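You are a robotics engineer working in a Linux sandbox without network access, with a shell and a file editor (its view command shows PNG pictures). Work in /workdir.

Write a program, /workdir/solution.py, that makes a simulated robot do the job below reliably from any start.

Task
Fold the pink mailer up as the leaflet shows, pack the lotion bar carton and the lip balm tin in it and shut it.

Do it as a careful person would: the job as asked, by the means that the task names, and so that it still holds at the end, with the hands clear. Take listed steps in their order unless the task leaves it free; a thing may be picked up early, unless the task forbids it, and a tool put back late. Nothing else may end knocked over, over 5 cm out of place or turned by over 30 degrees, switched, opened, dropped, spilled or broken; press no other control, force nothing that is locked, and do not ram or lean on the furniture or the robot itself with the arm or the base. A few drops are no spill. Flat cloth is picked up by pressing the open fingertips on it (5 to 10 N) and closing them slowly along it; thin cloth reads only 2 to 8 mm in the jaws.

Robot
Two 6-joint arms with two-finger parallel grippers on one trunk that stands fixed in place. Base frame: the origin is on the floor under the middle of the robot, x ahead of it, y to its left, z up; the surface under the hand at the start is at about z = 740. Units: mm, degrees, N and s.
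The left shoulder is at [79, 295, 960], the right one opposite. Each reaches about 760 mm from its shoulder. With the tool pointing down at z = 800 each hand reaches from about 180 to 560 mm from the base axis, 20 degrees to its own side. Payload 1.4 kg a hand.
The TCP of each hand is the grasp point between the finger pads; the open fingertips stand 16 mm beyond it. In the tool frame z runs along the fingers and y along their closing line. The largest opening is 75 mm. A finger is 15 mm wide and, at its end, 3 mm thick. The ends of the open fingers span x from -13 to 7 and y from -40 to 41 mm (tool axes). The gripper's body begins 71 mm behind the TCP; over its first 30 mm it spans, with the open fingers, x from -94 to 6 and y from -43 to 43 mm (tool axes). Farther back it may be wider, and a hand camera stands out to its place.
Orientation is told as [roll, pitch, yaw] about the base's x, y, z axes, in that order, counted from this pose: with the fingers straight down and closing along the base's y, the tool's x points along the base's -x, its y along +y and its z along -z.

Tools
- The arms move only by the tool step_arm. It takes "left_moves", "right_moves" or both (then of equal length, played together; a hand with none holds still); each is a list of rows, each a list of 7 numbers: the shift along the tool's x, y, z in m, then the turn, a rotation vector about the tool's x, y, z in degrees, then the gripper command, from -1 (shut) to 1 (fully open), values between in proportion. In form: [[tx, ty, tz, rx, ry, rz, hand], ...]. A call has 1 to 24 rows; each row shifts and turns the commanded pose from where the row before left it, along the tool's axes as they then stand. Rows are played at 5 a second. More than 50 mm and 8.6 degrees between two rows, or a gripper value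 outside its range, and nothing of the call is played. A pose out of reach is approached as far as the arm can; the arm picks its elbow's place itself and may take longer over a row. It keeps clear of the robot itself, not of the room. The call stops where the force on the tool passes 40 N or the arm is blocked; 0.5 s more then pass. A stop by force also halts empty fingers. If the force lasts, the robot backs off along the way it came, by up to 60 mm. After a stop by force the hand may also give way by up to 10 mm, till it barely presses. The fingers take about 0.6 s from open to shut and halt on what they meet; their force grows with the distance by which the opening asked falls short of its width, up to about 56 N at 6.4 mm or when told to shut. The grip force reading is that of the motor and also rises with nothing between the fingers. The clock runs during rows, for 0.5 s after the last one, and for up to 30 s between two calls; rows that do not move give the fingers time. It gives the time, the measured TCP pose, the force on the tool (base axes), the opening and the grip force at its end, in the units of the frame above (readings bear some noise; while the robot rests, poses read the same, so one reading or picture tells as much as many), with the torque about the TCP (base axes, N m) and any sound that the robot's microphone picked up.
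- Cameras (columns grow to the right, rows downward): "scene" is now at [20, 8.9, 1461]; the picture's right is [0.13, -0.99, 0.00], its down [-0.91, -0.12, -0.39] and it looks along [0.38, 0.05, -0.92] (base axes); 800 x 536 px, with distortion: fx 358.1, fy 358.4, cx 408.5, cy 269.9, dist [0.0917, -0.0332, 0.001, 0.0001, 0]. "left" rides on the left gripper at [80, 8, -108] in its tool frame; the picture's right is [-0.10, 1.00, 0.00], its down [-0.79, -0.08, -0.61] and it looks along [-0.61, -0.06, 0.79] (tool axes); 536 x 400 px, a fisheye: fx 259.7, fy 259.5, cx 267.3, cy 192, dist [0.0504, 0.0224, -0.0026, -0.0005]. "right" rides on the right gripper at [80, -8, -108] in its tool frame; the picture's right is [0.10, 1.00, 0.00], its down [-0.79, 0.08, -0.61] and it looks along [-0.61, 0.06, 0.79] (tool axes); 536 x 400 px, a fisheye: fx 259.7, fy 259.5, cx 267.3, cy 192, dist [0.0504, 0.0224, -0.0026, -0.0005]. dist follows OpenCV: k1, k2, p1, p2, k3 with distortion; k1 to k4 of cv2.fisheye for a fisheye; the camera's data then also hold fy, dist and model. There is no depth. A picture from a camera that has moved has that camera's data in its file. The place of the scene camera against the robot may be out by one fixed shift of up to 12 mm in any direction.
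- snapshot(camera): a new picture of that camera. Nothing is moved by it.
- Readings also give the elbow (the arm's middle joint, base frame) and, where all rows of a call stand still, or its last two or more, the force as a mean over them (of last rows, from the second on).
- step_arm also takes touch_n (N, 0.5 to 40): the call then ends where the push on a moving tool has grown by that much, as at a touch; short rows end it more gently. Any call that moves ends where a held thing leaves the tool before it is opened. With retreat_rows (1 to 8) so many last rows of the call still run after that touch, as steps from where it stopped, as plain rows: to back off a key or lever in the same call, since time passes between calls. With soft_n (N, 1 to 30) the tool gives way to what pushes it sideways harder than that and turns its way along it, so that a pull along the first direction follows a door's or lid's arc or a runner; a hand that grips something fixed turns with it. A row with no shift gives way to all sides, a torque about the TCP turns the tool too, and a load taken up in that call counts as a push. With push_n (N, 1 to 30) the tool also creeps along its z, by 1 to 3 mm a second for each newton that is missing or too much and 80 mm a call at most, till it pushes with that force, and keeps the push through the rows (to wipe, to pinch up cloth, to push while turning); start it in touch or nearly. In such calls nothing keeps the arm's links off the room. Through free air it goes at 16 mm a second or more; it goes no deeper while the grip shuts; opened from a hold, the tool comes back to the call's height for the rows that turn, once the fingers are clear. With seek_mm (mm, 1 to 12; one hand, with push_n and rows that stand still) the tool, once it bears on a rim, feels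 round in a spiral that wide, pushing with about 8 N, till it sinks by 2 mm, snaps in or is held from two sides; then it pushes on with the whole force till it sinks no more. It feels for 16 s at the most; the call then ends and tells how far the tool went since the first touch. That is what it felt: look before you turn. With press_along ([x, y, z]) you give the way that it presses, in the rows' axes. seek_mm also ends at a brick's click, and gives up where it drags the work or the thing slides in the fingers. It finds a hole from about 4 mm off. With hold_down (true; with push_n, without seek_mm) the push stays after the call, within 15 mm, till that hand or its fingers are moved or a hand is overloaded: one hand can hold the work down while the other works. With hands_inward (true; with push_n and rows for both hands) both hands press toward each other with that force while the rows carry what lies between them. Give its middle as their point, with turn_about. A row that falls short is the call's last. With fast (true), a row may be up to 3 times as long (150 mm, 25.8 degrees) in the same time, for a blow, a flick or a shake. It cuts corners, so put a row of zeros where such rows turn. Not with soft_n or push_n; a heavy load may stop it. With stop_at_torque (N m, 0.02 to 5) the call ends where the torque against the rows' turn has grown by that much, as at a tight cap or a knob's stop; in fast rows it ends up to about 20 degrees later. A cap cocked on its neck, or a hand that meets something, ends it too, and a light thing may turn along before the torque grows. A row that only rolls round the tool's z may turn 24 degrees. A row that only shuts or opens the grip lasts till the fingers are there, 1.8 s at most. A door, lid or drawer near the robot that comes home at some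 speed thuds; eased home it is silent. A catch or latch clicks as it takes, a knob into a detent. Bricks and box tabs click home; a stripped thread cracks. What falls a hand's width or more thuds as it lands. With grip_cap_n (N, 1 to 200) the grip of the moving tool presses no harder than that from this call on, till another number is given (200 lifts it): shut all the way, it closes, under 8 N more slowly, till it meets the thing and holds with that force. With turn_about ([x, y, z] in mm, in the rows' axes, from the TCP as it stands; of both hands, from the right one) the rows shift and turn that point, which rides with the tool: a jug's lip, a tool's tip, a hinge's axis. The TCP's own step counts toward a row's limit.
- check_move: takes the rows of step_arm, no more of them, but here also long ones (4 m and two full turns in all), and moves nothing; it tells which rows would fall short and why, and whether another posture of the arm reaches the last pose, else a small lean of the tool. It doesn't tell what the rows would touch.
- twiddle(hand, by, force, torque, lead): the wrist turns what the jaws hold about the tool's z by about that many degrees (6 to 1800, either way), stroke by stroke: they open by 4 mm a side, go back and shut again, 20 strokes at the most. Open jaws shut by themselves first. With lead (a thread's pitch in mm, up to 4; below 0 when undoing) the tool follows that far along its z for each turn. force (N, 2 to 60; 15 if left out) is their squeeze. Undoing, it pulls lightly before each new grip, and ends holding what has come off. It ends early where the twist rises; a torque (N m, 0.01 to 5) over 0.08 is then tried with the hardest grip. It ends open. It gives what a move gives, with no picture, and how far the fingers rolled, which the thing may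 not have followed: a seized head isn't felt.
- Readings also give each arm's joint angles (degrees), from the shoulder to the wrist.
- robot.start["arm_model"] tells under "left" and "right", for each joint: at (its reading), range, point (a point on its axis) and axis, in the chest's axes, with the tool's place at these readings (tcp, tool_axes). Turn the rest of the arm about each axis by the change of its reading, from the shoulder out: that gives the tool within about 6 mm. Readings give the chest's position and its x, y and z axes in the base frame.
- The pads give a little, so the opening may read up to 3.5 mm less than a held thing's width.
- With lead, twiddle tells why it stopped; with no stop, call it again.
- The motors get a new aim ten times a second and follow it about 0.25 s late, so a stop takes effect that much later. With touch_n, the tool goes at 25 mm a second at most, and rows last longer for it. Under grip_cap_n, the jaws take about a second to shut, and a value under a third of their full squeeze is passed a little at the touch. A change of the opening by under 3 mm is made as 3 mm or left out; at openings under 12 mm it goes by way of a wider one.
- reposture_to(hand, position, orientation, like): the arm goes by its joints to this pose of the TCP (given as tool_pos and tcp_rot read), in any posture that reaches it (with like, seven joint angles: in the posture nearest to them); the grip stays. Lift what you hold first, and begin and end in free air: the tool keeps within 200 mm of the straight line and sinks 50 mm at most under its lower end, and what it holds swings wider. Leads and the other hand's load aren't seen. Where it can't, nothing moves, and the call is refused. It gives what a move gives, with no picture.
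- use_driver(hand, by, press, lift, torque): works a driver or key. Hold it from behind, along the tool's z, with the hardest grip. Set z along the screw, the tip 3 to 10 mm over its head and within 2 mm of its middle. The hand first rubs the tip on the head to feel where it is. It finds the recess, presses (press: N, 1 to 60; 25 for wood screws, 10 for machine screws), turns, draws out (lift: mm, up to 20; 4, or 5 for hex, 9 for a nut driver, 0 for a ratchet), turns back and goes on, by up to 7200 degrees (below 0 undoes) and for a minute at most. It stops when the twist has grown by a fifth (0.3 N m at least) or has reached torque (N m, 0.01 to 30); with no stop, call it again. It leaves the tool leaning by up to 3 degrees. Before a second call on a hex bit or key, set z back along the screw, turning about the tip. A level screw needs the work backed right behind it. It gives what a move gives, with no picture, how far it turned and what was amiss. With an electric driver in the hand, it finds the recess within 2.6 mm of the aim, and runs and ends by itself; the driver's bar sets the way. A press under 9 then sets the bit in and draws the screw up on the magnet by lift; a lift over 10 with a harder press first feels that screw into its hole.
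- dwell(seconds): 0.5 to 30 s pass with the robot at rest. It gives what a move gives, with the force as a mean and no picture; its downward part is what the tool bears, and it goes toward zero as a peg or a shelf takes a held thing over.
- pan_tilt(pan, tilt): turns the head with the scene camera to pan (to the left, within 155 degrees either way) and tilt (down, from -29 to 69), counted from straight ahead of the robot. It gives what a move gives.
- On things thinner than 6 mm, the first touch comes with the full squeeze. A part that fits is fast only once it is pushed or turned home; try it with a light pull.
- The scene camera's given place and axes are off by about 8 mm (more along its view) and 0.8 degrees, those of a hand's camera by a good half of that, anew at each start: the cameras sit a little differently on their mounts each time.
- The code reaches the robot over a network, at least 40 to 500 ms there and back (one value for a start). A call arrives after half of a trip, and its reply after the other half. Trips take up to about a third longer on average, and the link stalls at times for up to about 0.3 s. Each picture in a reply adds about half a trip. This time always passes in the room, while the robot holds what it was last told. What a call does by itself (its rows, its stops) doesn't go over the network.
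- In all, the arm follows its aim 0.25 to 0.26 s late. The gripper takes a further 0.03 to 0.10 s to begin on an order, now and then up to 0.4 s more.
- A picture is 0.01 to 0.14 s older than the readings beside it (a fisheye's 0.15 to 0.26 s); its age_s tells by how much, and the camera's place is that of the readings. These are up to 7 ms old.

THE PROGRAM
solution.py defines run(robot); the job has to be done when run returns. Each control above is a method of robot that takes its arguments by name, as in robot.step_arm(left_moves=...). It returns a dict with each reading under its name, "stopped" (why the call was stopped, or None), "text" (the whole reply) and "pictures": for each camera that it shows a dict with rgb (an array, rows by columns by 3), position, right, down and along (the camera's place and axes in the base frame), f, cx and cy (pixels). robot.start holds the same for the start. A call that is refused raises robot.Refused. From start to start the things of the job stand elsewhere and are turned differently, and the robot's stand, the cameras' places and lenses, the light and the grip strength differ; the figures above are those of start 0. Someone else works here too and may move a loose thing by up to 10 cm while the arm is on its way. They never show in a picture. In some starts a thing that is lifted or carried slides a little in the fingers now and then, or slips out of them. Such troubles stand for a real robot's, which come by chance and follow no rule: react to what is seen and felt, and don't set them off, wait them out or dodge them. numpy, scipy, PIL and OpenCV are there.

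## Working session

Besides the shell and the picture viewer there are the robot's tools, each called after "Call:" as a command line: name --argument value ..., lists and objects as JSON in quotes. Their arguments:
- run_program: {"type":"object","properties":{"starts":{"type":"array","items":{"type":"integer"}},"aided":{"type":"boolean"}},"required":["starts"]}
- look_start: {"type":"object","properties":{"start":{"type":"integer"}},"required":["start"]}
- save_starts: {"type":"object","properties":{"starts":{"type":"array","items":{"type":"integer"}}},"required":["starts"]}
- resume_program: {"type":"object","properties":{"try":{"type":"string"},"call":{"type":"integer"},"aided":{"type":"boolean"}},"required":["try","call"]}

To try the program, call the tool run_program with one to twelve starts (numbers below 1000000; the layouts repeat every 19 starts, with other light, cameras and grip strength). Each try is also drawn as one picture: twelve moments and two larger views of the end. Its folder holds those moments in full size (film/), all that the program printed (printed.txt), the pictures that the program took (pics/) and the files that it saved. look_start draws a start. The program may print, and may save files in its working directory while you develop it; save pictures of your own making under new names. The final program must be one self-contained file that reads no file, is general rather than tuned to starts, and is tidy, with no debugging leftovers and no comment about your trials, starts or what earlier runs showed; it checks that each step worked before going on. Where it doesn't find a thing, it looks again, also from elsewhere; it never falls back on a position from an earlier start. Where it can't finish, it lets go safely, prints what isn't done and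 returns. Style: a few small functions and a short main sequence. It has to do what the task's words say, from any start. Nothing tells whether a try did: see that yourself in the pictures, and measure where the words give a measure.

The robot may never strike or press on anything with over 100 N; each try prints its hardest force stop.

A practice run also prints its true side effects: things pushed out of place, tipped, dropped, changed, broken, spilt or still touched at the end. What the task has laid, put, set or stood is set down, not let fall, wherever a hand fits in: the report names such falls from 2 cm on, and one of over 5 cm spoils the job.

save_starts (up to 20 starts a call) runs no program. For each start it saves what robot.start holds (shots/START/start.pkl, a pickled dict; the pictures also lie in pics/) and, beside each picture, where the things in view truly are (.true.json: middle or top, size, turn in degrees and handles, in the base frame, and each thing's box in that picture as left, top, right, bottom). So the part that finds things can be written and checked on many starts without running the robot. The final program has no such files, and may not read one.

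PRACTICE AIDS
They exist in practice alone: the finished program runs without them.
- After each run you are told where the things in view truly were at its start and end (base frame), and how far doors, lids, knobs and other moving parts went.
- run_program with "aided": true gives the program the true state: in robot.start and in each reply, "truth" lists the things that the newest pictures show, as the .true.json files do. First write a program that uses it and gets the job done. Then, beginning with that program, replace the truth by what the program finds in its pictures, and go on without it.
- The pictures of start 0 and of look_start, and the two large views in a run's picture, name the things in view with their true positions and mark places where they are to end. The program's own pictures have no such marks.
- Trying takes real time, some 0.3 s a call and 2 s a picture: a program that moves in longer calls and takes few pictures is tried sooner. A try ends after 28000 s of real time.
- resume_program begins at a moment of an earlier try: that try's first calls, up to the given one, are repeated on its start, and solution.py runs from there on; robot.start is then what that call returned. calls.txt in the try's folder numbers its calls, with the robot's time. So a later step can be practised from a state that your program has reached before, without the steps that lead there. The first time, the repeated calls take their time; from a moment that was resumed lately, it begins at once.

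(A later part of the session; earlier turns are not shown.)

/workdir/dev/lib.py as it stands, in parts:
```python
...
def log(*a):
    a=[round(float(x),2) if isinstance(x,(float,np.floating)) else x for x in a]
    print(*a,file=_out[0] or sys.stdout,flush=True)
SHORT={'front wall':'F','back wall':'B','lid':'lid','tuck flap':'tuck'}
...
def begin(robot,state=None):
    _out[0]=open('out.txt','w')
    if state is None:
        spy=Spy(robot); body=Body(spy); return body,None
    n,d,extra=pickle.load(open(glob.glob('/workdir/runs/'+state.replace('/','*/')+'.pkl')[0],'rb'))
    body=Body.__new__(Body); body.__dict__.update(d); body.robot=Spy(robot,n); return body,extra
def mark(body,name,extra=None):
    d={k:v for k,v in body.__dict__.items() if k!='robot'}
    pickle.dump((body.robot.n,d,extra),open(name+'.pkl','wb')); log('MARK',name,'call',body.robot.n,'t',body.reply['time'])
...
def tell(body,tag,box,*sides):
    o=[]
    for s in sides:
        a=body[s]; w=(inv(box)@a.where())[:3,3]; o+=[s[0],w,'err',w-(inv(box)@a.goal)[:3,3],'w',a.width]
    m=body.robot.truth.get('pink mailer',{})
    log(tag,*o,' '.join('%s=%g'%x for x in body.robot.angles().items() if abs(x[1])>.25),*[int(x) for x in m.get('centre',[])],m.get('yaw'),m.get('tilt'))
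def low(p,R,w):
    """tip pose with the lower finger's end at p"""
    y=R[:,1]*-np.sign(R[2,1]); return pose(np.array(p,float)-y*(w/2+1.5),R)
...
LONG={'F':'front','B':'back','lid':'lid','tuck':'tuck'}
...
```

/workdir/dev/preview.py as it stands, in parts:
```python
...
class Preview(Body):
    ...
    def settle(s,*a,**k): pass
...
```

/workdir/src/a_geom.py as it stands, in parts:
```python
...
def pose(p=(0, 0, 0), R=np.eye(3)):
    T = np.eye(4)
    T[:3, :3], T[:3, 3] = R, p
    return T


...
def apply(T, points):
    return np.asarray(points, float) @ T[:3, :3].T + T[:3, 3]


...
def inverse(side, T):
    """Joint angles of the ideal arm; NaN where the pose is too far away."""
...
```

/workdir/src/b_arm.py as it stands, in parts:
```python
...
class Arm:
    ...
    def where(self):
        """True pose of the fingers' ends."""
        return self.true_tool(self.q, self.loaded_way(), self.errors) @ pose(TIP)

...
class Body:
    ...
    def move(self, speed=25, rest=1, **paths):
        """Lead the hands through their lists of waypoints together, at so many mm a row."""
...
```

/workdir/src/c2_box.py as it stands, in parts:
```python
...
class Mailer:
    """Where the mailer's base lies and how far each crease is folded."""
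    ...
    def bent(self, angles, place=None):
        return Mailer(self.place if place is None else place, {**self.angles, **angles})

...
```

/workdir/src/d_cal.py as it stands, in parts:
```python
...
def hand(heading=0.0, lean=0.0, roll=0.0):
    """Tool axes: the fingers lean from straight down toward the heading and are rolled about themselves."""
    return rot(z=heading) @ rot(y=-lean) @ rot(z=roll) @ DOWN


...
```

```bash
cd /workdir; cat dev/lib.py dev/preview.py dev/sheet.py; cat solution.py; cat /tmp/pa.py
```

```text
"""dev loader: all of src plus helpers"""
import glob,pickle,sys,os,time
for _f in sorted(glob.glob('/workdir/src/*.py')): exec(compile(open(_f).read(),_f,'exec'))
np.set_printoptions(precision=1,suppress=True,linewidth=170)
_out=[None]
def log(*a):
    a=[round(float(x),2) if isinstance(x,(float,np.floating)) else x for x in a]
    print(*a,file=_out[0] or sys.stdout,flush=True)
SHORT={'front wall':'F','back wall':'B','lid':'lid','tuck flap':'tuck'}
for _s in SIDE:
    for _a,_b in (('front ear','fe'),('back ear','be'),('outer wall','o'),('wall top','t'),('inner wall','i'),('lid wing','w')): SHORT[_s+' '+_a]=_s[0].upper()+_b
class Spy:
    """records calls, truth and pictures"""
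    def __init__(s,robot,n=0):
        s.r=robot; s.start=robot.start; s.Refused=robot.Refused; s.n=n; s.truth={}; s.seen=set(); s.note(robot.start); s.k=0
    def note(s,r):
        if 'truth' in r:
            s.seen=set()
            for t in r['truth']:
                n=t['name'].replace('pink mailer ',''); n=SHORT.get(n,n); s.truth[n]=t; s.seen.add(n)
    def __getattr__(s,name):
        def call(**k):
            s.n+=1; r=getattr(s.r,name)(**k); s.note(r)
            for l in r['text'].splitlines():
                if any(w in l for w in ('sound','click','thud','heard','short','reach')): log('  TEXT',l)
            return r
        return call
    def angles(s): return {n:round(s.truth[n]['now'],1) for n in SHORT.values() if n in s.seen}
def begin(robot,state=None):
    _out[0]=open('out.txt','w')
    if state is None:
        spy=Spy(robot); body=Body(spy); return body,None
    n,d,extra=pickle.load(open(glob.glob('/workdir/runs/'+state.replace('/','*/')+'.pkl')[0],'rb'))
    body=Body.__new__(Body); body.__dict__.update(d); body.robot=Spy(robot,n); return body,extra
def mark(body,name,extra=None):
    d={k:v for k,v in body.__dict__.items() if k!='robot'}
    pickle.dump((body.robot.n,d,extra),open(name+'.pkl','wb')); log('MARK',name,'call',body.robot.n,'t',body.reply['time'])
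def shot(body,tag,cams=('scene',),box=None):
    A={}
    for c in cams:
        v=body.look(c); body.robot.k+=1; A.update(body.robot.angles())
        pickle.dump((v.data,v.camera,box,{n:body.robot.truth[n] for n in body.robot.seen},{s:(body[s].where(),body[s].width,body[s].q) for s in SIDE}),open('v%03d_%s_%s.pkl'%(body.robot.k,tag,c),'wb'))
    m=body.robot.truth.get('pink mailer',{})
    log(tag,' '.join('%s=%g'%x for x in A.items() if abs(x[1])>.25),m.get('centre'),m.get('yaw'),m.get('tilt'))
def tell(body,tag,box,*sides):
    o=[]
    for s in sides:
        a=body[s]; w=(inv(box)@a.where())[:3,3]; o+=[s[0],w,'err',w-(inv(box)@a.goal)[:3,3],'w',a.width]
    m=body.robot.truth.get('pink mailer',{})
    log(tag,*o,' '.join('%s=%g'%x for x in body.robot.angles().items() if abs(x[1])>.25),*[int(x) for x in m.get('centre',[])],m.get('yaw'),m.get('tilt'))
def low(p,R,w):
    """tip pose with the lower finger's end at p"""
    y=R[:,1]*-np.sign(R[2,1]); return pose(np.array(p,float)-y*(w/2+1.5),R)
def track_flat(body,side,blank):
    view=body.look(side)
    for reach in (25,12,6,3):
        points, pixels, across = outline_edges(view, blank, reach)
        local = apply(inv(blank), points)
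        fit = least_squares(lambda x: edge_misses(view, (apply(blank @ slide(x), local), pixels, across), None), np.zeros(3), loss="cauchy", f_scale=reach / 4)
        blank = blank @ slide(fit.x)
    return blank
def true_box(body):
    m=body.robot.truth['pink mailer']; return pose([*m['centre'][:2],740],rot(z=m['yaw']+90))
def est_force(a,M):
    """force that the tip puts on things, mailer frame"""
    q=a.q; here=apply(forward(a.side,q),TIP)
    L=np.array([apply(forward(a.side,q+d),TIP)-here for d in np.eye(6)*.1])/np.radians(100)
    fr=a.drag*a.usual_friction(q)
    t=(inverse(a.side,a.sent)-q+a.droop-fr*a.way)*a.STIFFNESS; w=1/(fr*a.STIFFNESS)
    return M[:3,:3].T@np.linalg.lstsq(L*w[:,None],t*w,rcond=None)[0]
LONG={'F':'front','B':'back','lid':'lid','tuck':'tuck'}
for _s in SIDE:
    for _a,_b in (('front ear','fe'),('back ear','be'),('outer','o'),('top','t'),('inner','i'),('wing','w')): LONG[_s[0].upper()+_b]=_s+' '+_a
def layouts():
    import json
    o=[]
    for k in range(19):
        T={t['name']:t for t in json.load(open(glob.glob(f'/workdir/shots/{k}/pics/*scene*.true.json')[0]))['things']}
        m=T['pink mailer']; o.append((pose([*m['centre'][:2],740],rot(z=m['yaw']+90)),T))
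    return o
"""offline kinematic preview with clearance report"""
import sys; sys.path.insert(0,'/workdir/dev')
import lib, kin
from lib import *
from scipy.spatial import cKDTree
SEC=np.array([(16,-3,7,2.5),(0,-19,6.5,5),(-20,-43,6.5,12),(-45,-75,6.5,27),(-62,-94,6.5,30),(-71,-94,6.5,30)],float)
def _finger():
    P=[]
    for z in np.r_[np.arange(16,-20,-3.),np.arange(-20,-72,-5.)]:
        a,b,t=[np.interp(-z,-SEC[:,0],SEC[:,i]) for i in (1,2,3)]
        for x in np.linspace(a,b,int((b-a)/4)+2):
            tt=2.5+(t-2.5)*min(1,(x-a)/(b-a)*2+.3)
            P+=[(x,0,z),(x,tt,z)]
        P+=[(b,y,z) for y in np.arange(0,t,4)]
    return np.array(P)
def _box(lo,hi,d=5):
    g=np.stack(np.meshgrid(*[np.linspace(a,b,int((b-a)/d)+2) for a,b in zip(lo,hi)],indexing='ij'),-1).reshape(-1,3)
    return g[((abs(g-lo)<1e-6)|(abs(g-hi)<1e-6)).any(1)]
def _caps(a,b,r):
    a,b=np.array(a,float),np.array(b,float); d=unit(b-a); u=unit(np.cross(d,[.3,.5,.8])); v=np.cross(d,u); L=norm(b-a)
    return np.array([a+d*t+(u*np.cos(p)+v*np.sin(p))*np.sqrt(max(0,r*r-(t-np.clip(t,0,L))**2)) for t in np.arange(-r+2,L+r,10) for p in np.arange(0,6.28,.35)])
FING=_finger(); BODY=np.r_[_box([-94,-43,-101],[6,43,-71]),_caps([-44,0,-110],[-44,0,-166],33)]
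CAM=np.r_[_box([64,-8,-124],[96,24,-92]),_box([6,0,-108],[66,16,-95])]
def parts(side,T,w):
    s=SIDE[side]; f=FING+[0,w/2,0]; f=np.r_[f,f*[1,-1,1]]
    o={'tip':apply(T,f[f[:,2]>-8]),'finger':apply(T,f[f[:,2]<=-8]),'body':apply(T,BODY),'cam':apply(T,CAM*[1,s,1])}
    q=inverse(side,T)
    if not np.isnan(q).any():
        a,b,c,wr=kin.fk(side,q,True)[1]; o['arm']=np.r_[_caps(c,wr,36),_caps(b,c,36)]
    return o
def panel_dist(box,name,P):
    L=apply(inv(box.frame(name)),P); o=np.array(PANELS[name][2],float)
    m=(abs(L[:,2])<40)&(L[:,:2]>o.min(0)-40).all(1)&(L[:,:2]<o.max(0)+40).all(1)
    if not m.any(): return 40
    L=L[m]; e=np.roll(o,-1,0)-o; r=L[:,None,:2]-o; t=np.clip((r*e).sum(-1)/(e*e).sum(-1),0,1); d=norm(r-t[...,None]*e,axis=-1).min(1)
    ins=(((o[:,1]>L[:,1:2])!=(np.roll(o,-1,0)[:,1]>L[:,1:2]))&(r[...,0]<e[:,0]*r[...,1]/(e[:,1]+1e-9))).sum(1)%2==1
    dist=np.where(ins,abs(L[:,2]),np.hypot(d,L[:,2]))-1.5
    cut=ins&(abs(L[:,2])<1.0)
    return -d[cut].max() if cut.any() else dist.min()
class Fake:
    Refused=Exception; n=0; k=0; truth={}; seen=set()
    def __init__(s): s.start=pickle.load(open('/workdir/shots/3/start.pkl','rb'))
    def angles(s): return {}
class Preview(Body):
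    def __init__(s):
        super().__init__(Fake()); s.box=None; s.worst={}; s.frames=[]; s.reply={'time':0}; s.quiet=False; s.total={}
        for side,a in s.arms.items():
            a.errors=a.errors*0; a.goal=parked(side)@pose(TIP); a.sent=parked(side); a.q=a.joints_for(a.goal); a.cmd=a.sent
            def row(tip,force,opening,trim=0,a=a):
                try: a.cmd=Arm.row(a,tip,force,opening,trim)
                except Failed: s.note(a.side[0]+' REACH',-99,0); a.goal,a.force,a.opening=tip,force,opening; return a.cmd
                s.check(a); return a.cmd
            a.row=row; a.where=lambda a=a:a.goal
        PV[0]=s
    def note(s,k,v,lim):
        if v<lim: s.worst[k]=min(s.worst.get(k,99),v)
    def check(s,a):
        c=a.side[0]; o=s[OTHER[a.side]]; q=a.joints_for(a.goal); qc=q+a.give(q,a.force)
        for j in range(6): s.note('%s J%d'%(c,j+1),min(min(q[j],qc[j])-(LIMITS[j,0] if j!=2 else 20),LIMITS[j,1]-max(q[j],qc[j])),10)
        P=parts(a.side,a.goal@pose(-TIP),a.opening); C=np.concatenate(list(parts(a.side,a.cmd,a.opening).values())); A=np.concatenate(list(P.values()))
        for k in ('finger','body','cam'): s.note(c+' '+k+'/table',P[k][:,2].min()-TABLE,10)
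        for tag,X in (('',A),('*',C)): s.note(c+' plate'+tag,np.hypot(np.maximum(X[:,0]-158,0),np.maximum(abs(X[:,2]-883)-10,0)).min(),35)
        for tag,X,T in (('',A,o.goal@pose(-TIP)),('*',C,o.cmd)):
            s.note('hands'+tag,cKDTree(X[::2]).query(np.concatenate(list(parts(o.side,T,o.opening).values()))[::2],distance_upper_bound=70)[0].min(),55)
        s.note('far',-A[A[:,2]<1000,0].max() if (A[:,2]<1000).any() else 0,-570)
        if s.box is not None:
            for arm in (a,o):
                PP=P if arm is a else parts(o.side,o.goal@pose(-TIP),o.opening)
                for k,X in PP.items():
                    for n in PANELS: s.note('%s %s/%s'%(arm.side[0],k,n),panel_dist(s.box,n,X),{'tip':-1,'finger':0}.get(k,8))
    def play(s,aims,**k):
        for side in aims[0]:
            a=s[side]; q=a.joints_for(a.goal); a.sent=a.cmd; a.width=max(a.opening,3)
            if not np.isnan(q).any(): a.q=q
    def settle(s,*a,**k): pass
    def report(s,tag):
        if not s.quiet: print('%-14s'%str(tag),', '.join('%s %d'%x for x in s.worst.items()))
        for k,v in s.worst.items(): s.total[k]=min(v,s.total.get(k,99))
        s.worst={}; s.frames.append((str(tag),s.box,{k:(a.goal,a.opening) for k,a in s.arms.items()}))
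    def draw(s,pat='',views=((-140,30),),cols=4,path='/tmp/p.png'):
        import re; from scipy.spatial import ConvexHull
        o=[]
        for tag,box,hands in s.frames:
            if not re.search(pat,tag): continue
            for az,el in views:
                im=np.full((300,400,3),255,np.uint8); V=np.array([[-sin(az),cos(az),0],[cos(az)*sin(el),sin(az)*sin(el),-cos(el)],[cos(az)*cos(el),sin(az)*cos(el),sin(el)]]); c=box.place[:3,3]+[0,0,80]
                P=[];C=[]
                for n,(_,_,ol) in PANELS.items():
                    ol=np.array(ol,float); m=np.zeros((600,600),np.uint8); cv2.fillPoly(m,[np.int32(ol+300)],1); cv2.polylines(m,[np.int32(ol+300)],True,2); y,x=np.nonzero(m)
                    F=box.frame(n); P.append(apply(F,np.c_[x-300,y-300,0*x])); C.append(np.where(m[y,x][:,None]==2,[90,0,0],np.array([255,170,190])*(.65+.35*abs(F[:3,2]@[.3,.5,.81]))))
                for side,(T,w) in hands.items():
                    for k,X in parts(side,T@pose(-TIP),w).items():
                        for d in ((0,0),(1.2,0),(0,1.2),(1.2,1.2)): P.append(X+V[0]*d[0]+V[1]*d[1]); C.append(np.tile({'tip':[255,0,0],'finger':[0,0,0],'body':[90,90,160],'cam':[0,150,0],'arm':[170,170,170]}[k],(len(X),1)))
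                P=(np.concatenate(P)-c)@V.T; C=np.concatenate(C); i=np.argsort(P[:,2]); u=np.int32(P[i,:2]*.8+[200,150]); m=(u>=0).all(1)&(u<[400,300]).all(1); im[u[m,1],u[m,0]]=C[i][m]
                cv2.putText(im,tag,(3,14),0,.5,(0,0,255),1); o.append(im)
        while len(o)%cols: o.append(o[0]*0)
        cv2.imwrite(path,np.vstack([np.hstack(o[i:i+cols]) for i in range(0,len(o),cols)])[...,::-1])
PV=[None]
_way=Mailer.way
def way(self,*a,**k):
    w=_way(self,*a,**k); w.box=self.bent({}); return w
Mailer.way=way
_tow=Way.toward
def toward(self,other,t):
    b=getattr(other,'box',None); s=PV[0]
    if b is not None:
        if not hasattr(self,'box'): self.box=s.box or b
        a=self.box; s.box=Mailer(between(a.place,b.place,t),{k:a.angles[k]*(1-t)+b.angles[k]*t for k in a.angles})
    return _tow(self,other,t)
Way.toward=toward
"""sheet.py RUN [pattern] [cols]: contact sheet of saved views"""
import sys; sys.path.insert(0,'/workdir/dev')
from lib import *
import re
d=glob.glob('/workdir/runs/%s*'%sys.argv[1])[0]; pat=sys.argv[2] if len(sys.argv)>2 else ''; cols=int(sys.argv[3]) if len(sys.argv)>3 else 4
o=[]; W,H=(400,300) if cols>3 else (536,400)
for f in sorted(glob.glob(d+'/v*.pkl')):
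    if not re.search(pat,os.path.basename(f)): continue
    data,cam,box,*_=pickle.load(open(f,'rb')); im=data['rgb']
    if 'scene' in f:
        x,y=View(data,cam).project(apply(box,[20,0,40]) if box is not None else [400,0,780]).astype(int); im=im[max(0,y-90):y+90,x-120:x+120]
    im=cv2.resize(im,(W,H),interpolation=cv2.INTER_CUBIC); cv2.putText(im,os.path.basename(f)[1:-4],(3,14),0,.5,(0,0,255),1); o.append(im)
while len(o)%cols: o.append(o[0]*0)
cv2.imwrite('/tmp/a.png',np.vstack([np.hstack(o[i:i+cols]) for i in range(0,len(o),cols)])[...,::-1])
import sys; sys.path.insert(0,'/workdir/dev')
from lib import *
def run(robot):
    body,M=begin(robot,'023/held'); a=body['left']
    M=pickle.load(open('/workdir/runs/006_start3/cal.pkl','rb'))[2]
    for fwd,tilt,over,dz in ((30,12,18,-1),(30,6,18,-1),(30,22,18,-1),(15,12,18,-1),(30,12,26,0)):
        log('---',fwd,tilt,over,dz); w=60
        W=lambda y,z,f=0,t=0:Way(M@low([172,y,z],rot(x=-tilt-t)@hand(0,fwd,0),w),w,(0,0,-f))
        body.move(left=[W(139,40),W(137,10)]); body.settle('left')
        body.move(left=[W(137,2),W(137,2,5)],speed=3); tell(body,'down',M,'left')
        z=2+(a.where()-a.goal)[2,3]+dz
        body.move(left=[W(137,z),W(132-over,z)],speed=2); tell(body,'in',M,'left')
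        body.move(left=[W(132-over,z+8)],speed=2); tell(body,'z8',M,'left')
        body.move(left=[W(132-over,z+25,0,10)],speed=3); tell(body,'z25',M,'left')
        body.move(left=[W(132-over,z+3),W(145,z+5)],speed=5); tell(body,'out',M)
import sys; sys.path.insert(0,'/workdir/dev')
from preview import *
def stepA(b,box,side):
    o=OTHER[side]; w=50
    R=hand(-50,20,0)
    b.move(**{o:[box.way(o,'base',(15,35,50),R,0),box.way(o,'base',(15,35,3.5),R,0,(0,0,-28))]}); b.report('hold')
    def W(B,y,z,tilt,fwd):
        R=rot(x=-tilt)@hand(0,fwd,0)
        return box.bent({'back':B,'lid':min(B*.5,6) if B<40 else 2}).way(side,'lid',np.array([228,y,z])-R[:,1]*(w/2+1.5),R,w)
    b.move(**{side:[W(0,80,40,10,35),W(0,75,1.5,10,35)]}); b.report('down')
    for k in ((5,75,0,35,35),(12,72,-3,50,28),(25,68,-5,60,15),(45,60,-7,75,-5),(70,55,-4,90,-25)):
        b.move(**{side:W(*k)}); b.report(k[0])
for i,(M,_) in enumerate(layouts()):
    if i not in (0,3,4,5,8,12,15): continue
    side=min(SIDE,key=lambda s:norm(apply(M,[228,73*SIDE[s],0])-[60,300*SIDE[s],740]))
    b=Preview(); b.quiet=i!=3; stepA(b,Mailer(M),side); print(i,side,', '.join('%s %d'%x for x in b.total.items()))
    if i==3: b.draw()
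```

```bash
cd /workdir; ls runs/022_start3 runs/006_start3; ls shots/3/pics; python3 -c "
import json
d=json.load(open('/workdir/shots/3/pics/000_scene.true.json'))
for t in d['things']: print({k:v for k,v in t.items() if k!='box'})
" | cut -c1-420
```

```text
runs/006_start3:
cal.pkl
calls.txt
film
film.png
out.txt
pics
printed.txt
solution.py
v001_cal_scene.pkl

runs/022_start3:
a.pkl
b.pkl
calls.txt
film
film.png
out.txt
pics
printed.txt
solution.py
v001_end_left.pkl
v002_end_right.pkl
v003_end_scene.pkl
000_left.json
000_left.png
000_left.true.json
000_right.json
000_right.png
000_right.true.json
000_scene.json
000_scene.png
000_scene.true.json
{'name': 'pink mailer', 'centre': [383.0, 40.0, 741.0], 'size': [176.0, 103.0, 3.0], 'yaw': -87.0, 'tilt': 0, 'foot_top_z': [740.0, 743.0]}
{'name': 'lotion bar carton', 'centre': [511.0, 355.0, 749.0], 'size': [78.0, 48.0, 19.0], 'yaw': -98.0, 'tilt': 0, 'foot_top_z': [740.0, 759.0]}
{'name': 'pink mailer inside', 'top': [387.0, 40.0, 743.0], 'size': [132.0, 76.0], 'yaw': -87.0}
{'name': 'lip balm tin', 'centre': [510.0, -287.0, 748.0], 'size': [47.0, 47.0, 17.0], 'yaw': -111.0, 'tilt': 0, 'foot_top_z': [740.0, 757.0]}
{'name': 'pink mailer right inner wall', 'centre': [392.0, -146.0, 741.0], 'handles': [[393.0, -168.0, 741.0]], 'moves': 'turns', 'axis': [-1.0, -0.05, 0.0], 'pivot': [391.0, -116.0, 741.0], 'now': -0.0, 'shut_open': [90.0, 0.0]}
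{'name': 'pink mailer left inner wall', 'centre': [375.0, 225.0, 741.0], 'handles': [[373.0, 248.0, 741.0]], 'moves': 'turns', 'axis': [1.0, 0.05, 0.0], 'pivot': [376.0, 196.0, 741.0], 'now': -0.0, 'shut_open': [90.0, 0.0]}
{'name': 'pink mailer right wall top', 'centre': [390.0, -113.0, 741.0], 'moves': 'turns', 'axis': [-1.0, -0.05, 0.0], 'pivot': [390.0, -110.0, 741.0], 'now': -0.0, 'shut_open': [90.0, 0.0]}
{'name': 'pink mailer left wall top', 'centre': [376.0, 192.0, 741.0], 'moves': 'turns', 'axis': [1.0, 0.05, 0.0], 'pivot': [376.0, 189.0, 741.0], 'now': -0.0, 'shut_open': [90.0, 0.0]}
{'name': 'pink mailer right front ear', 'centre': [308.0, -72.0, 741.0], 'handles': [[312.0, -88.0, 741.0]], 'moves': 'turns', 'axis': [-1.0, -0.05, 0.0], 'pivot': [305.0, -49.0, 741.0], 'now': -0.0, 'shut_open': [90.0, 0.0]}
{'name': 'pink mailer right outer wall', 'centre': [389.0, -79.0, 741.0], 'moves': 'turns', 'axis': [-1.0, -0.05, 0.0], 'pivot': [387.0, -49.0, 741.0], 'now': -0.0, 'shut_open': [90.0, 0.0]}
```

View /workdir/shots/3/pics/000_scene.png

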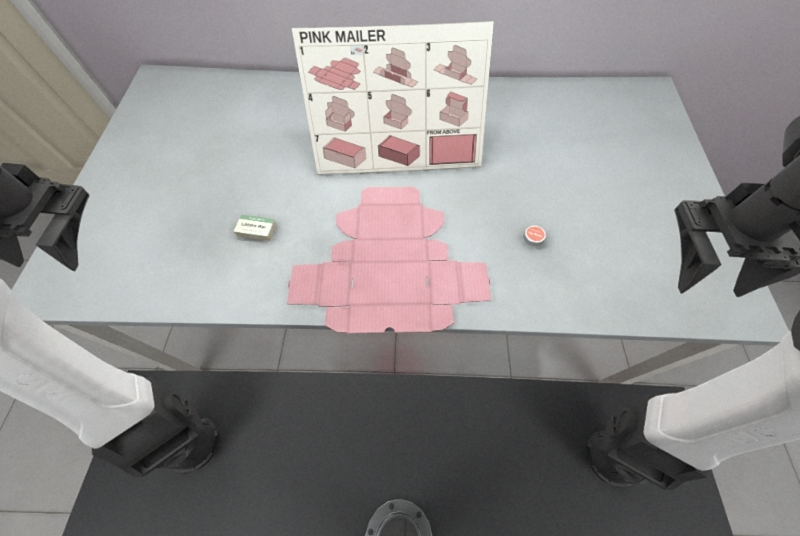

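```bash
cd /workdir; cat runs/025_start3/out.txt | cut -c1-170; cat dev/kin.py | head -70
```

```text
--- 30 12 18 -1
down l [171.8 106.5   9.5] err [-0.2  0.3  1. ] w 59.8  383 40 741 -87.0 0
in l [173.7 100.3   9.5] err [ 1.7 17.1  1. ] w 60.2  383 40 741 -87.0 0
z8 l [174.5 100.1  12.4] err [ 2.5 16.9 -4.1] w 60.2 Lw=2.1 383 40 741 -87.0 0
z25 l [171.5  86.1  37.6] err [-0.5  1.3 -1.1] w 60.0 Lw=0.6 383 40 741 -87.0 0
out  383 40 741 -87.0 0
--- 30 6 18 -1
down l [172.6 108.6   6.4] err [0.6 2.9 1.1] w 59.8  383 40 741 -87.0 0
in l [173.4  99.4   6. ] err [ 1.4 16.8  0.6] w 60.2  383 40 741 -87.0 0
z8 l [174.2  99.2   9.7] err [ 2.2 16.6 -3.7] w 60.2 Lw=2.4 383 40 741 -87.0 0
z25 l [170.9  85.   34.4] err [-1.1  1.3 -1.4] w 60.0 Lw=0.7 383 39 741 -87.0 0
out  383 39 741 -87.0 0
--- 30 22 18 -1
down l [173.3 108.8  15.1] err [1.3 1.  1.3] w 59.7  383 39 741 -87.0 0
in l [174.5 101.7  15.2] err [ 2.5 16.9  1.1] w 60.2  383 39 741 -87.0 0
z8 l [175.2 101.7  16.8] err [ 3.2 16.9 -5.3] w 60.2 Lw=0.9 383 39 741 -87.0 0
z25 l [170.8  88.8  41.5] err [-1.2  1.5 -2.5] w 60.0 Lw=0.8 383 39 741 -87.0 0
out  383 39 741 -87.0 0
--- 15 12 18 -1
down l [170.1 108.3   8.6] err [-1.9  2.1  0.1] w 59.8  383 39 741 -87.0 0
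in l [171.4  99.7   8.5] err [-0.6 16.5  0.9] w 60.2  383 39 741 -87.0 0
z8 l [172.   99.5  10.4] err [-0.  16.3 -5.2] w 60.2 Lw=1.1 383 39 741 -87.0 0
z25 l [174.   90.7  37. ] err [ 2.   5.9 -0.9] w 60.0 Lw=0.5 383 39 741 -87.0 0
out  383 39 741 -87.0 0
--- 30 12 26 0
down l [172.  108.7   9.7] err [0.  2.5 1.1] w 59.8  383 39 741 -87.0 0
in l [173.1  98.9   9. ] err [ 1.1 23.7 -0.7] w 60.3  383 39 741 -87.0 0
z8 l [173.7  98.8  11.4] err [ 1.7 23.6 -6.2] w 60.3 Lw=1.3 383 39 741 -87.0 0
z25 l [173.1 100.6  30.3] err [ 1.1 23.8 -9.7] w 60.3 B=3.2 lid=1 Lw=8.7 383 39 741 -87.0 0
out  383 39 741 -87.0 0
import numpy as np, cv2
from scipy.spatial.transform import Rotation as Rot
np.set_printoptions(precision=2,suppress=True,linewidth=170)
DOWN=np.diag([-1.,1.,-1.])
IDX=[0,1,3,4,5,6]
LIM=np.array([[-148,173],[-88,118],[2,175],[-88,88],[2,178],[-118,118.]])
SG={'left':-1,'right':1}
inv=np.linalg.inv; norm=np.linalg.norm
def rotv(v): return cv2.Rodrigues(np.radians(np.asarray(v,float)))[0]
def logR(R): return Rot.from_matrix(R).as_rotvec(degrees=True)
def Rx(a): return rotv([a,0,0])
def Ry(a): return rotv([0,a,0])
def Rz(a): return rotv([0,0,a])
def pose(p,R=np.eye(3)):
    T=np.eye(4); T[:3,:3]=R; T[:3,3]=p; return T
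def rpy(r): return Rot.from_euler('xyz',r,degrees=True).as_matrix()@DOWN
def to_rpy(R): return Rot.from_matrix(R[:3,:3]@DOWN).as_euler('xyz',degrees=True)
def read_pose(r,s): return pose(r[s+'_tool_pos'],rpy(r[s+'_tcp_rot']))
def read_q(r,s): return np.array(r[s+'_joint angles'])[IDX]
def tf(T,P): return np.asarray(P,float)@T[:3,:3].T+T[:3,3]
def fk(side,q,links=False):
    s=SG[side]; Y=Rz(s*q[0])
    a=np.array([60,-300*s,960.])+Y@[20,0,0]
    b=a+Y@Ry(q[1])@[0,0,264]
    c=b+Y@Ry(q[1]+q[2]-90)@[245,0,60]
    P=Y@Ry(q[1]+q[2]+q[3]-180)
    w=c+P@[0,0,-74]
    R=P@Rx(-s*(q[4]-90))@Rz(-s*q[5])@DOWN
    T=pose(w+R@[44,0,166.3],R)
    return (T,np.array([a,b,c,w])) if links else T
def ik(side,T):
    s=SG[side]; R=T[:3,:3]
    w=T[:3,3]-R@[44,0,166.3]-[60,-300*s,960]
    yaw=np.degrees(np.arctan2(w[1],w[0]))
    p,r,z=Rot.from_matrix(Rz(-yaw)@R@DOWN).as_euler('YXZ',degrees=True)
    c=Rz(-yaw)@w-[20,0,0]-Ry(p)@[0,0,-74]
    L=np.hypot(245,60); d=norm(c)
    cs=(d*d-264**2-L*L)/(2*264*L)
    if abs(cs)>1: return np.full(6,np.nan)
    e=np.arccos(cs)
    q2=np.degrees(np.arctan2(c[0],c[2])-np.arctan2(L*np.sin(e),264+L*np.cos(e)))
    q3=np.degrees(e+np.arctan2(60,245))
    return np.array([s*yaw,q2,q3,p+180-q2-q3,90-s*r,-s*z])
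def jac(side,q):
    T=fk(side,q); J=np.zeros((6,6))
    for i in range(6):
        F=fk(side,q+np.eye(6)[i]*.01); J[:,i]=np.r_[F[:3,3]-T[:3,3],logR(F[:3,:3]@T[:3,:3].T)]/.01
    return J
def cam_pose(c):
    return pose(c['position'],Rot.from_matrix(np.array([c['right'],c['down'],c['along']]).T).as_matrix())
def project(c,Pc):
    Pc=np.asarray(Pc,float); x,y,z=Pc[...,0],Pc[...,1],Pc[...,2]; k=c['dist']
    if c['model']=='fisheye':
        r=np.hypot(x,y)+1e-9; t=np.arctan2(r,z); t2=np.minimum(t*t,2.6)
        s=t*(1+t2*(k[0]+t2*(k[1]+t2*(k[2]+t2*k[3]))))/r; a,b=x*s,y*s
    else:
        x,y=x/z,y/z; r2=x*x+y*y; s=1+r2*(k[0]+r2*(k[1]+r2*k[4]))
        a=x*s+2*k[2]*x*y+k[3]*(r2+2*x*x); b=y*s+k[2]*(r2+2*y*y)+2*k[3]*x*y
    return np.stack([c['f']*a+c['cx'],c['fy']*b+c['cy']],-1)
def rays(c,px):
    K=np.array([[c['f'],0,c['cx']],[0,c['fy'],c['cy']],[0,0,1.]]); px=np.asarray(px,float).reshape(-1,1,2)
    f=cv2.fisheye.undistortPoints if c['model']=='fisheye' else cv2.undistortPoints
    n=f(px,K,np.array(c['dist'],float)).reshape(-1,2); d=np.c_[n,np.ones(len(n))]
    return d/norm(d,axis=1)[:,None]
def lerp(A,B,t):
    return pose(A[:3,3]*(1-t)+B[:3,3]*t,A[:3,:3]@rotv(t*logR(A[:3,:3].T@B[:3,:3])))
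```

View /workdir/runs/022_start3/film.png

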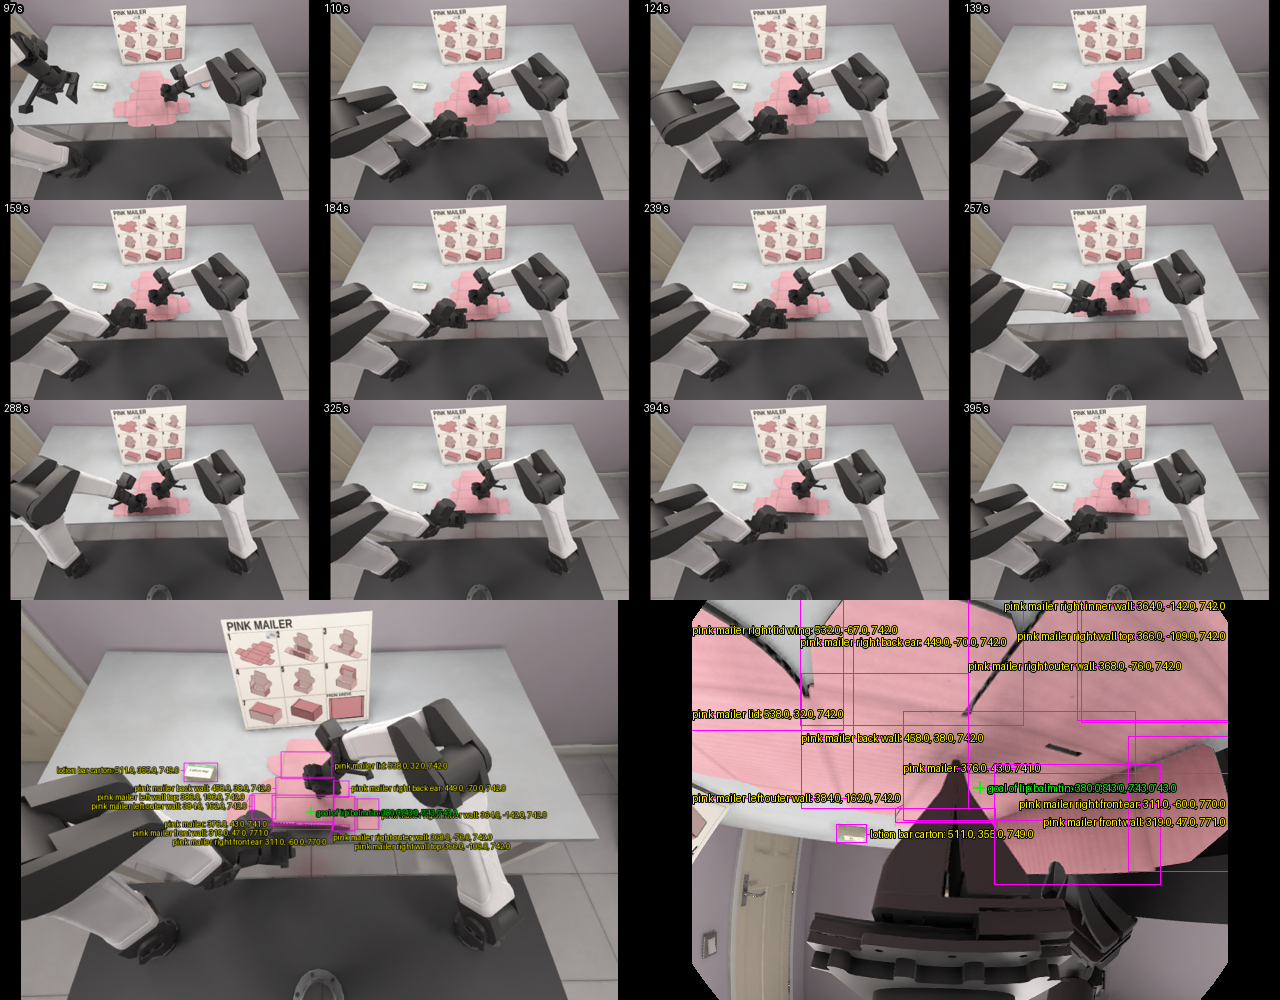

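```bash
cd /workdir; cat runs/022_start3/solution.py; cut -c1-150 runs/022_start3/out.txt | tail -32
```

```text
import sys; sys.path.insert(0,'/workdir/dev')
from lib import *
def run(robot):
    body,M=begin(robot,'021/a'); a=body['left']
    R2=hand(100,35,0)
    body.move(right=[Way(M@pose([5,-25,5],R2)),Way(M@pose([5,-25,30],R2)),Way(M@pose([46,-40,30],R2)),Way(M@pose([46,-40,5],R2)),Way(M@pose([46,-40,5],R2),0,(0,0,-22))],speed=8)
    def W(x,z,t=25,f=(0,0,0),w=40): return Way(M@low([x,55,z],rot(y=-t)@hand(-90,35,0),w),w,M[:3,:3]@f)
    def T(tag): tell(body,tag,M,'left'); log('      F',est_force(a,M))
    body.move(left=[W(-110,30),W(-125,50),W(-125,50,w=0)],speed=8)
    def A(b,ft,r=45):
        e=np.array([-cos(b),0,sin(b)]); n=np.array([sin(b),0,cos(b)])
        p=np.array([-51.6,0,1.5])+r*e-4.5*n
        return W(p[0],p[2],np.clip(115-b,1,25),ft*n,0)
    body.move(left=[A(30,0)],speed=8)
    for b in (105,120,135,150,165,178):
        body.move(left=[A(x,0) for x in range(50,b,10)]+[A(b,2.5)],speed=5,rest=3); T('fold%d'%b)
        body.move(left=[A(x,0) for x in range(b,39,-10)]+[A(35,0)],speed=6); T('  free')
    mark(body,'a',M)
    body.move(left=[A(x,0) for x in range(50,b,10)]+[A(b,8)],speed=5,rest=3); T('fold%d'%b)
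    body.take(body.robot.dwell(seconds=25)); tell(body,'  30 s',M)
    body.move(left=[A(x,0) for x in range(b,39,-10)]+[A(35,0)],speed=6); T('  free')
    body.take(body.robot.dwell(seconds=25)); tell(body,'  30 s',M)
    shot(body,'end',('left','right','scene'),M)
    mark(body,'b',M)
      F [ 3.2 -0.1 -1.1]
  free l [-88.6  54.4  24.2] err [ 1.1 -0.6 -0. ] w 0.0 F=53.4 368 40 741 -88.0 0
      F [-1.   0.8  1.9]
fold120 l [-39.2  54.6  41.2] err [-7.7 -0.4 -1.5] w 0.0 F=108.2 368 40 741 -88.0 0
      F [ 2.8 -0.1 -3. ]
  free l [-88.4  55.1  24.1] err [ 1.3  0.1 -0.2] w 0.0 F=58.1 368 40 741 -88.0 0
      F [-0.9  0.4  0.9]
fold135 l [-38.9  54.6  34.4] err [-17.4  -0.4  -2.2] w 0.0 F=110.9 368 40 741 -88.0 0
      F [ 3.8 -0.  -3.9]
  free l [-88.9  55.1  24.1] err [ 0.8  0.1 -0.1] w 0.0 F=62.1 368 40 741 -88.0 0
      F [-0.4  0.  -0.2]
fold150 l [-37.9  53.8  26.1] err [-24.5  -1.2  -1.8] w 0.0 F=118.7 368 40 741 -88.0 0
      F [ 4.1  0.1 -4.9]
  free l [-89.2  54.5  24.4] err [ 0.4 -0.5  0.1] w 0.0 F=66.4 368 40 741 -88.0 0
      F [-0.5  0.4  0.6]
fold165 l [-36.2  52.   18.4] err [-28.4  -3.    0.9] w 0.0 F=134.1 369 40 741 -88.0 0
      F [ 4.2 -0.4 -7.2]
  free l [-88.8  55.4  24.2] err [ 0.9  0.4 -0. ] w 0.0 F=73.2 369 40 741 -89.0 0
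      F [-0.3 -0.3 -0.5]
fold178 l [-38.1  48.   14.6] err [-32.8  -7.    7. ] w 0.0 F=135.4 Lfe=-2.3 Rfe=-2.3 369 40 741 -89.0 0
      F [  4.3  -1.5 -11.6]
  free l [-88.9  55.   24. ] err [ 0.7 -0.  -0.3] w 0.0 F=77.5 Lfe=-1.3 Rfe=-1.3 371 41 741 -90.0 0
      F [-0.8  0.5  1.3]
MARK a call 131 t 326.8
fold178 l [-45.4  55.    2.8] err [-40.1  -0.   -4.8] w 0.0 F=119.6 Lfe=2.2 Rfe=-1.2 371 41 742 -90.0 0
      F [  3.8  -0.8 -13.9]
  30 s F=119.6 Lfe=2.2 Rfe=-1.2 371 41 741 -90.0 0
  free l [-88.3  55.9  25.1] err [1.4 0.9 0.9] w 0.0 F=78.5 Lfe=1.5 Rfe=-1.2 376 43 741 -94.0 0
      F [ 0.5 -1.4 -2.1]
  30 s F=78.4 Lfe=1.5 Rfe=-1.2 376 43 741 -94.0 0
end F=78.4 Lfe=1.5 Rfe=-1.2 [376.0, 43.0, 741.0] -94.0 0
MARK b call 140 t 394.2
```

```bash
cd /workdir; cat >> dev/lib.py <<'EOF'
def truth_place(T):
    """base pose in the true frame from truth pivots"""
    m=T['pink mailer']; P=[((0,0,1.5),m['centre'])]
    for n,p in (('F',(-51.6,0)),('B',(51.6,0)),('Lo',(0,88.4)),('Ro',(0,-88.4))):
        if n in T: P.append(((*p,1.5),T[n]['pivot']))
    a,b=map(np.array,zip(*P)); yaw=m['yaw']+90
    f=least_squares(lambda x:np.r_[(apply(pose([x[0],x[1],740],rot(z=x[2])),a)-b)[:,:2].ravel(),x[2]-yaw],[*m['centre'][:2],yaw]).x
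    return pose([f[0],f[1],740],rot(z=f[2]))
def true_mailer(body):
    r=body.robot; T={n:r.truth[n] for n in r.seen}
    return Mailer(body.to_mine@truth_place(T if 'pink mailer' in T else r.truth)).bent({LONG[n]:t['now'] for n,t in r.truth.items() if n in LONG})
def link(body,M,start):
    import json
    T={SHORT.get(t['name'].replace('pink mailer ',''),t['name']):t for t in json.load(open(glob.glob(f'/workdir/shots/{start}/pics/*scene*.true.json')[0]))['things']}
    body.to_mine=M@inv(truth_place(T))
EOF
cat > solution.py <<'EOF'
import sys; sys.path.insert(0,'/workdir/dev')
from lib import *
def run(robot):
    body,M=begin(robot,'006/cal'); a=body['left']; link(body,M,3)
    R2=hand(50,20,0)
    body.move(right=[Way(M@pose([15,-25,60],R2),60),Way(M@pose([15,-25,12],R2),60)],speed=30)
    body.move(right=[Way(M@pose([15,-25,4],R2),60),Way(M@pose([15,-25,4],R2),60,(0,0,-26))],speed=4); tell(body,'held',M,'right')
    mark(body,'held',M)
    w=60
    def mk(x):
        return lambda y,z,fwd,tilt,f=0:Way(M@low([x,y,z],rot(x=-tilt-.001)@hand(0,fwd,0),w) if tilt>=0 else M@pose(np.array([x,y,z])-(rot(x=-tilt)@hand(0,fwd,0))[:,1]*(w/2+1.5),rot(x=-tilt)@hand(0,fwd,0)),w,(0,0,-f))
    W=mk(28); e=215.5
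    for t0,f0,f1,over in ((-4,0,0,26),(8,-5,35,26),(-4,-5,35,26),(-4,10,-30,26)):
        log('--- side',t0,f0,f1,over)
        body.move(left=[W(e+10,40,f0,t0),W(e+8,10,f0,t0)]); body.settle('left')
        body.move(left=[W(e+8,1,f0,t0),W(e+8,1,f0,t0,5)],speed=3)
        z=1+(a.where()-a.goal)[2,3]; y=e+1.5-over
        body.move(left=[W(e+8,z,f0,t0),W(y,z,f0,t0)],speed=3); tell(body,'in',M,'left')
        body.move(left=[W(y,z+16,f0,t0)],speed=3); tell(body,'up',M,'left')
        body.move(left=[W(y,z+14,f1,t0)],speed=6); tell(body,'roll',M,'left')
        body.move(left=[W(y,z+12,f1,30)],speed=6); tell(body,'tilt',M,'left')
        body.move(left=[W(e-10,z+10,f1,55)],speed=6); tell(body,'tilt',M,'left')
        body.move(left=[W(e+10,z+8,f1,45)],speed=6); tell(body,'out',M)
    W=mk(172); e=130.5; f0=25
    body.move(left=[W(220,60,f0,0)])
    for t0,over in ((-4,20),(10,26),(-4,26),(10,34),(-4,34),(-4,44)):
        log('--- wing',t0,over)
        body.move(left=[W(e+10,40,f0,t0),W(e+8,10,f0,t0)]); body.settle('left')
        body.move(left=[W(e+8,2,f0,t0),W(e+8,2,f0,t0,5)],speed=3)
        z=2+(a.where()-a.goal)[2,3]; y=e+1.5-over
        body.move(left=[W(e+8,z,f0,t0),W(y,z,f0,t0)],speed=3); tell(body,'in',M,'left')
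        for h in (20,30,40,50,65):
            body.move(left=[W(y,z+h,f0,t0)],speed=3); tell(body,'up%d'%h,M,'left')
            if (inv(M)@a.where())[1,3]-(inv(M)@a.goal)[1,3]<8: break
        body.move(left=[W(e+15,z+h,f0,t0)],speed=10); tell(body,'out',M)
EOF
```

```text
(no output)
```

Call:
resume_program --try "006_start3" --call 49 --aided true

```text
start 3: the program crashed; ended at 168 s after 43 calls; force stops 1, the hardest at 51 N; side effects: mailer is still touched; picture: runs/026_start3/film.png
truly, at the start (base frame, mm): pink mailer middle [383.0, 40.0, 741.0], turned -87.0 degrees; lotion bar carton middle [511.0, 355.0, 749.0], turned -98.0 degrees; pink mailer inside top [387.0, 40.0, 743.0], turned -87.0 degrees; lip balm tin middle [510.0, -287.0, 748.0], turned -111.0 degrees; pink mailer right inner wall middle [392.0, -146.0, 741.0], turned to -0.0 degrees (shut 90.0, open 0.0); pink mailer left inner wall middle [375.0, 225.0, 741.0], turned to -0.0 degrees (shut 90.0, open 0.0); pink mailer right wall top middle [390.0, -113.0, 741.0], turned to -0.0 degrees (shut 90.0, open 0.0); pink mailer left wall top middle [376.0, 192.0, 741.0], turned to -0.0 degrees (shut 90.0, open 0.0); pink mailer right front ear middle [308.0, -72.0, 741.0], turned to -0.0 degrees (shut 90.0, open 0.0); pink mailer right outer wall middle [389.0, -79.0, 741.0], turned to -0.0 degrees (shut 90.0, open 0.0)
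truly, at the end (base frame, mm): pink mailer middle [383.0, 39.0, 741.0], turned -87.0 degrees; lotion bar carton middle [511.0, 355.0, 749.0], turned -98.0 degrees; pink mailer inside top [387.0, 39.0, 743.0], turned -87.0 degrees; lip balm tin middle [510.0, -287.0, 748.0], turned -111.0 degrees; pink mailer left inner wall middle [375.0, 225.0, 742.0], turned to 0.1 degrees (shut 90.0, open 0.0); pink mailer left wall top middle [376.0, 192.0, 742.0], turned to 0.0 degrees (shut 90.0, open 0.0); pink mailer back wall middle [465.0, 43.0, 742.0], turned to 0.0 degrees (shut 90.0, open 0.0); pink mailer left back ear middle [459.0, 150.0, 742.0], turned to -0.0 degrees (shut 90.0, open 0.0); pink mailer right outer wall middle [389.0, -80.0, 742.0], turned to 0.0 degrees (shut 90.0, open 0.0); pink mailer left outer wall middle [378.0, 158.0, 741.0], turned to -0.0 degrees (shut 90.0, open 0.0); pink mailer front wall middle [301.0, 36.0, 742.0], turned to 0.0 degrees (shut 90.0, open 0.0); pink mailer right back ear middle [469.0, -64.0, 742.0], turned to 0.0 degrees (shut 90.0, open 0.0); pink mailer right front ear middle [308.0, -72.0, 742.0], turned to 0.0 degrees (shut 90.0, open 0.0); pink mailer right wall top middle [390.0, -113.0, 742.0], turned to -0.0 degrees (shut 90.0, open 0.0); pink mailer left lid wing middle [541.0, 146.0, 742.0], turned to -0.0 degrees (shut 90.0, open 0.0); pink mailer lid middle [545.0, 47.0, 742.0], turned to -0.0 degrees (shut 90.0, open 0.0)
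truly, parts that move: pink mailer right inner wall turns from 90 (shut) to 0 (open) degrees: -0 at the start, -0 to -0 on the way, -0 at the end; pink mailer left inner wall turns from 90 (shut) to 0 (open) degrees: -0 at the start, -0 to 3.4 on the way, 0.1 at the end; pink mailer right wall top turns from 90 (shut) to 0 (open) degrees: -0 at the start, -0 to -0 on the way, -0 at the end; pink mailer left wall top turns from 90 (shut) to 0 (open) degrees: -0 at the start, -0.1 to 3.7 on the way, 0 at the end; pink mailer right front ear turns from 90 (shut) to 0 (open) degrees: -0 at the start, -0 to -0 on the way, 0 at the end; pink mailer right outer wall turns from 90 (shut) to 0 (open) degrees: -0 at the start, -0 to -0 on the way, 0 at the end; pink mailer left outer wall turns from 90 (shut) to 0 (open) degrees: -0 at the start, -0 to 2.9 on the way, -0 at the end; pink mailer left front ear turns from 90 (shut) to 0 (open) degrees: -0 at the start, -0 to -0 on the way, 0 at the end
Traceback (most recent call last):
  File "solution.py", line 22, in run
    body.move(left=[W(e-10,z+10,f1,55)],speed=6); tell(body,'tilt',M,'left')
    ~~~~~~~~~^^^^^^^^^^^^^^^^^^^^^^^^^^^^^^^^^^^
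  File "/workdir/src/b_arm.py", line 151, in move
    self.play(aims + aims[-1:] * rest)
    ~~~~~~~~~^^^^^^^^^^^^^^^^^^^^^^^^^
  File "/workdir/src/b_arm.py", line 136, in play
    raise Failed("a move was stopped: %s" % self.reply["stopped"])
lib.Failed: a move was stopped: stopped in row 8 (left hand): the force on the tool passed its limit at 51 N (the readings are from after the stop); the commanded pose is now the measured one
```

```bash
cd /workdir; cut -c1-150 runs/026_start3/out.txt; tail -3 runs/026_start3/calls.txt | cut -c1-300; python3 - <<'EOF'
import sys; sys.path.insert(0,'/workdir/dev')
from lib import *
M=pickle.load(open('/workdir/runs/006_start3/cal.pkl','rb'))[2]
for f,t in ((-30,30),(-30,55),(0,55),(35,55)):
    print(inverse('left',M@low([28,205,10],rot(x=-t)@hand(0,f,0),60)@pose(-TIP)))
EOF
```

```text
held r [  3.8 -28.4  -6.6] err [-11.2  -3.4 -10.6] w 59.8  383 40 741 -87.0 0
MARK held call 51 t 82.3
--- side -4 0 0 26
in l [ 22.6 187.3   9.2] err [-5.4 27.8  3.9] w 59.5  383 40 741 -87.0 0
up l [ 27.1 159.6  19.3] err [-0.9  0.  -2. ] w 60.0  383 40 741 -87.0 0
roll l [ 29.3 158.9  19.1] err [ 1.3 -0.6 -0.2] w 60.0  383 40 741 -87.0 0
tilt l [ 30.3 165.2  36.3] err [2.3 1.4 1.1] w 60.0  383 40 741 -87.0 0
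tilt l [ 28.8 188.8  40.9] err [ 0.8  1.3 -2.4] w 60.0  383 40 741 -87.0 0
out  383 40 741 -87.0 0
--- side 8 -5 35 26
in l [ 29.  184.4   4.9] err [ 1.  24.6 -1.1] w 60.5  383 40 741 -87.0 0
up l [ 29.2 183.6  19.4] err [ 1.2 23.7 -2.6] w 60.5 Lo=2.9 Lt=3.7 Li=3.4 383 39 741 -87.0 0
roll l [ 26.9 184.3  14.7] err [-1.1 24.5 -5.2] w 60.5 Lt=3.1 Li=3.2 383 39 741 -87.0 0
tilt l [ 27.2 189.3  18.8] err [ -0.8  25.6 -10.6] w 60.5  383 39 741 -87.0 0
tilt l [ 33.7 196.2  35.2] err [ 5.7  8.7 -2.2] w 60.0  383 39 741 -87.0 0
out  383 39 741 -87.0 0
--- side -4 -5 35 26
in l [ 26.2 161.8   7.2] err [-1.8  2.2  1.7] w 59.8  383 39 741 -87.0 0
up l [ 27.9 159.5  19.7] err [-0.1 -0.1 -1.9] w 60.0  383 39 741 -87.0 0
roll l [ 27.4 159.4  18. ] err [-0.6 -0.2 -1.6] w 60.0  383 39 741 -87.0 0
tilt l [ 30.6 164.2  35.9] err [2.6 0.5 0.4] w 60.0  383 39 741 -87.0 0
tilt l [ 29.5 187.3  42.9] err [ 1.5 -0.1 -0.7] w 60.0  383 39 741 -87.0 0
out  383 39 741 -87.0 0
--- side -4 10 -30 26
in l [ 25.8 180.8   9.2] err [-2.2 21.2  3.2] w 59.5  383 39 741 -87.0 0
up l [ 28.7 163.2  20.7] err [ 0.7  3.7 -1.3] w 60.0  383 39 741 -87.0 0
roll l [ 57.8 150.8   6.9] err [ 29.8  -8.8 -13.2] w 59.8  383 39 741 -87.0 0
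tilt l [ 49.9 165.4  20. ] err [ 21.9   1.7 -16. ] w 60.0  383 39 741 -87.0 0
90 163.2 s step_arm
91 165.8 s step_arm
92 168.0 s step_arm
[ -2.5  75.1  47.9  90.1  63.5 -14.8]
[ -8.9  90.2  26.6 111.6  48.4 -40.1]
[-15.5  52.4  93.5  50.   36.6 -19.6]
[-19.   34.7 143.5 -37.1  37.2  23.5]
```

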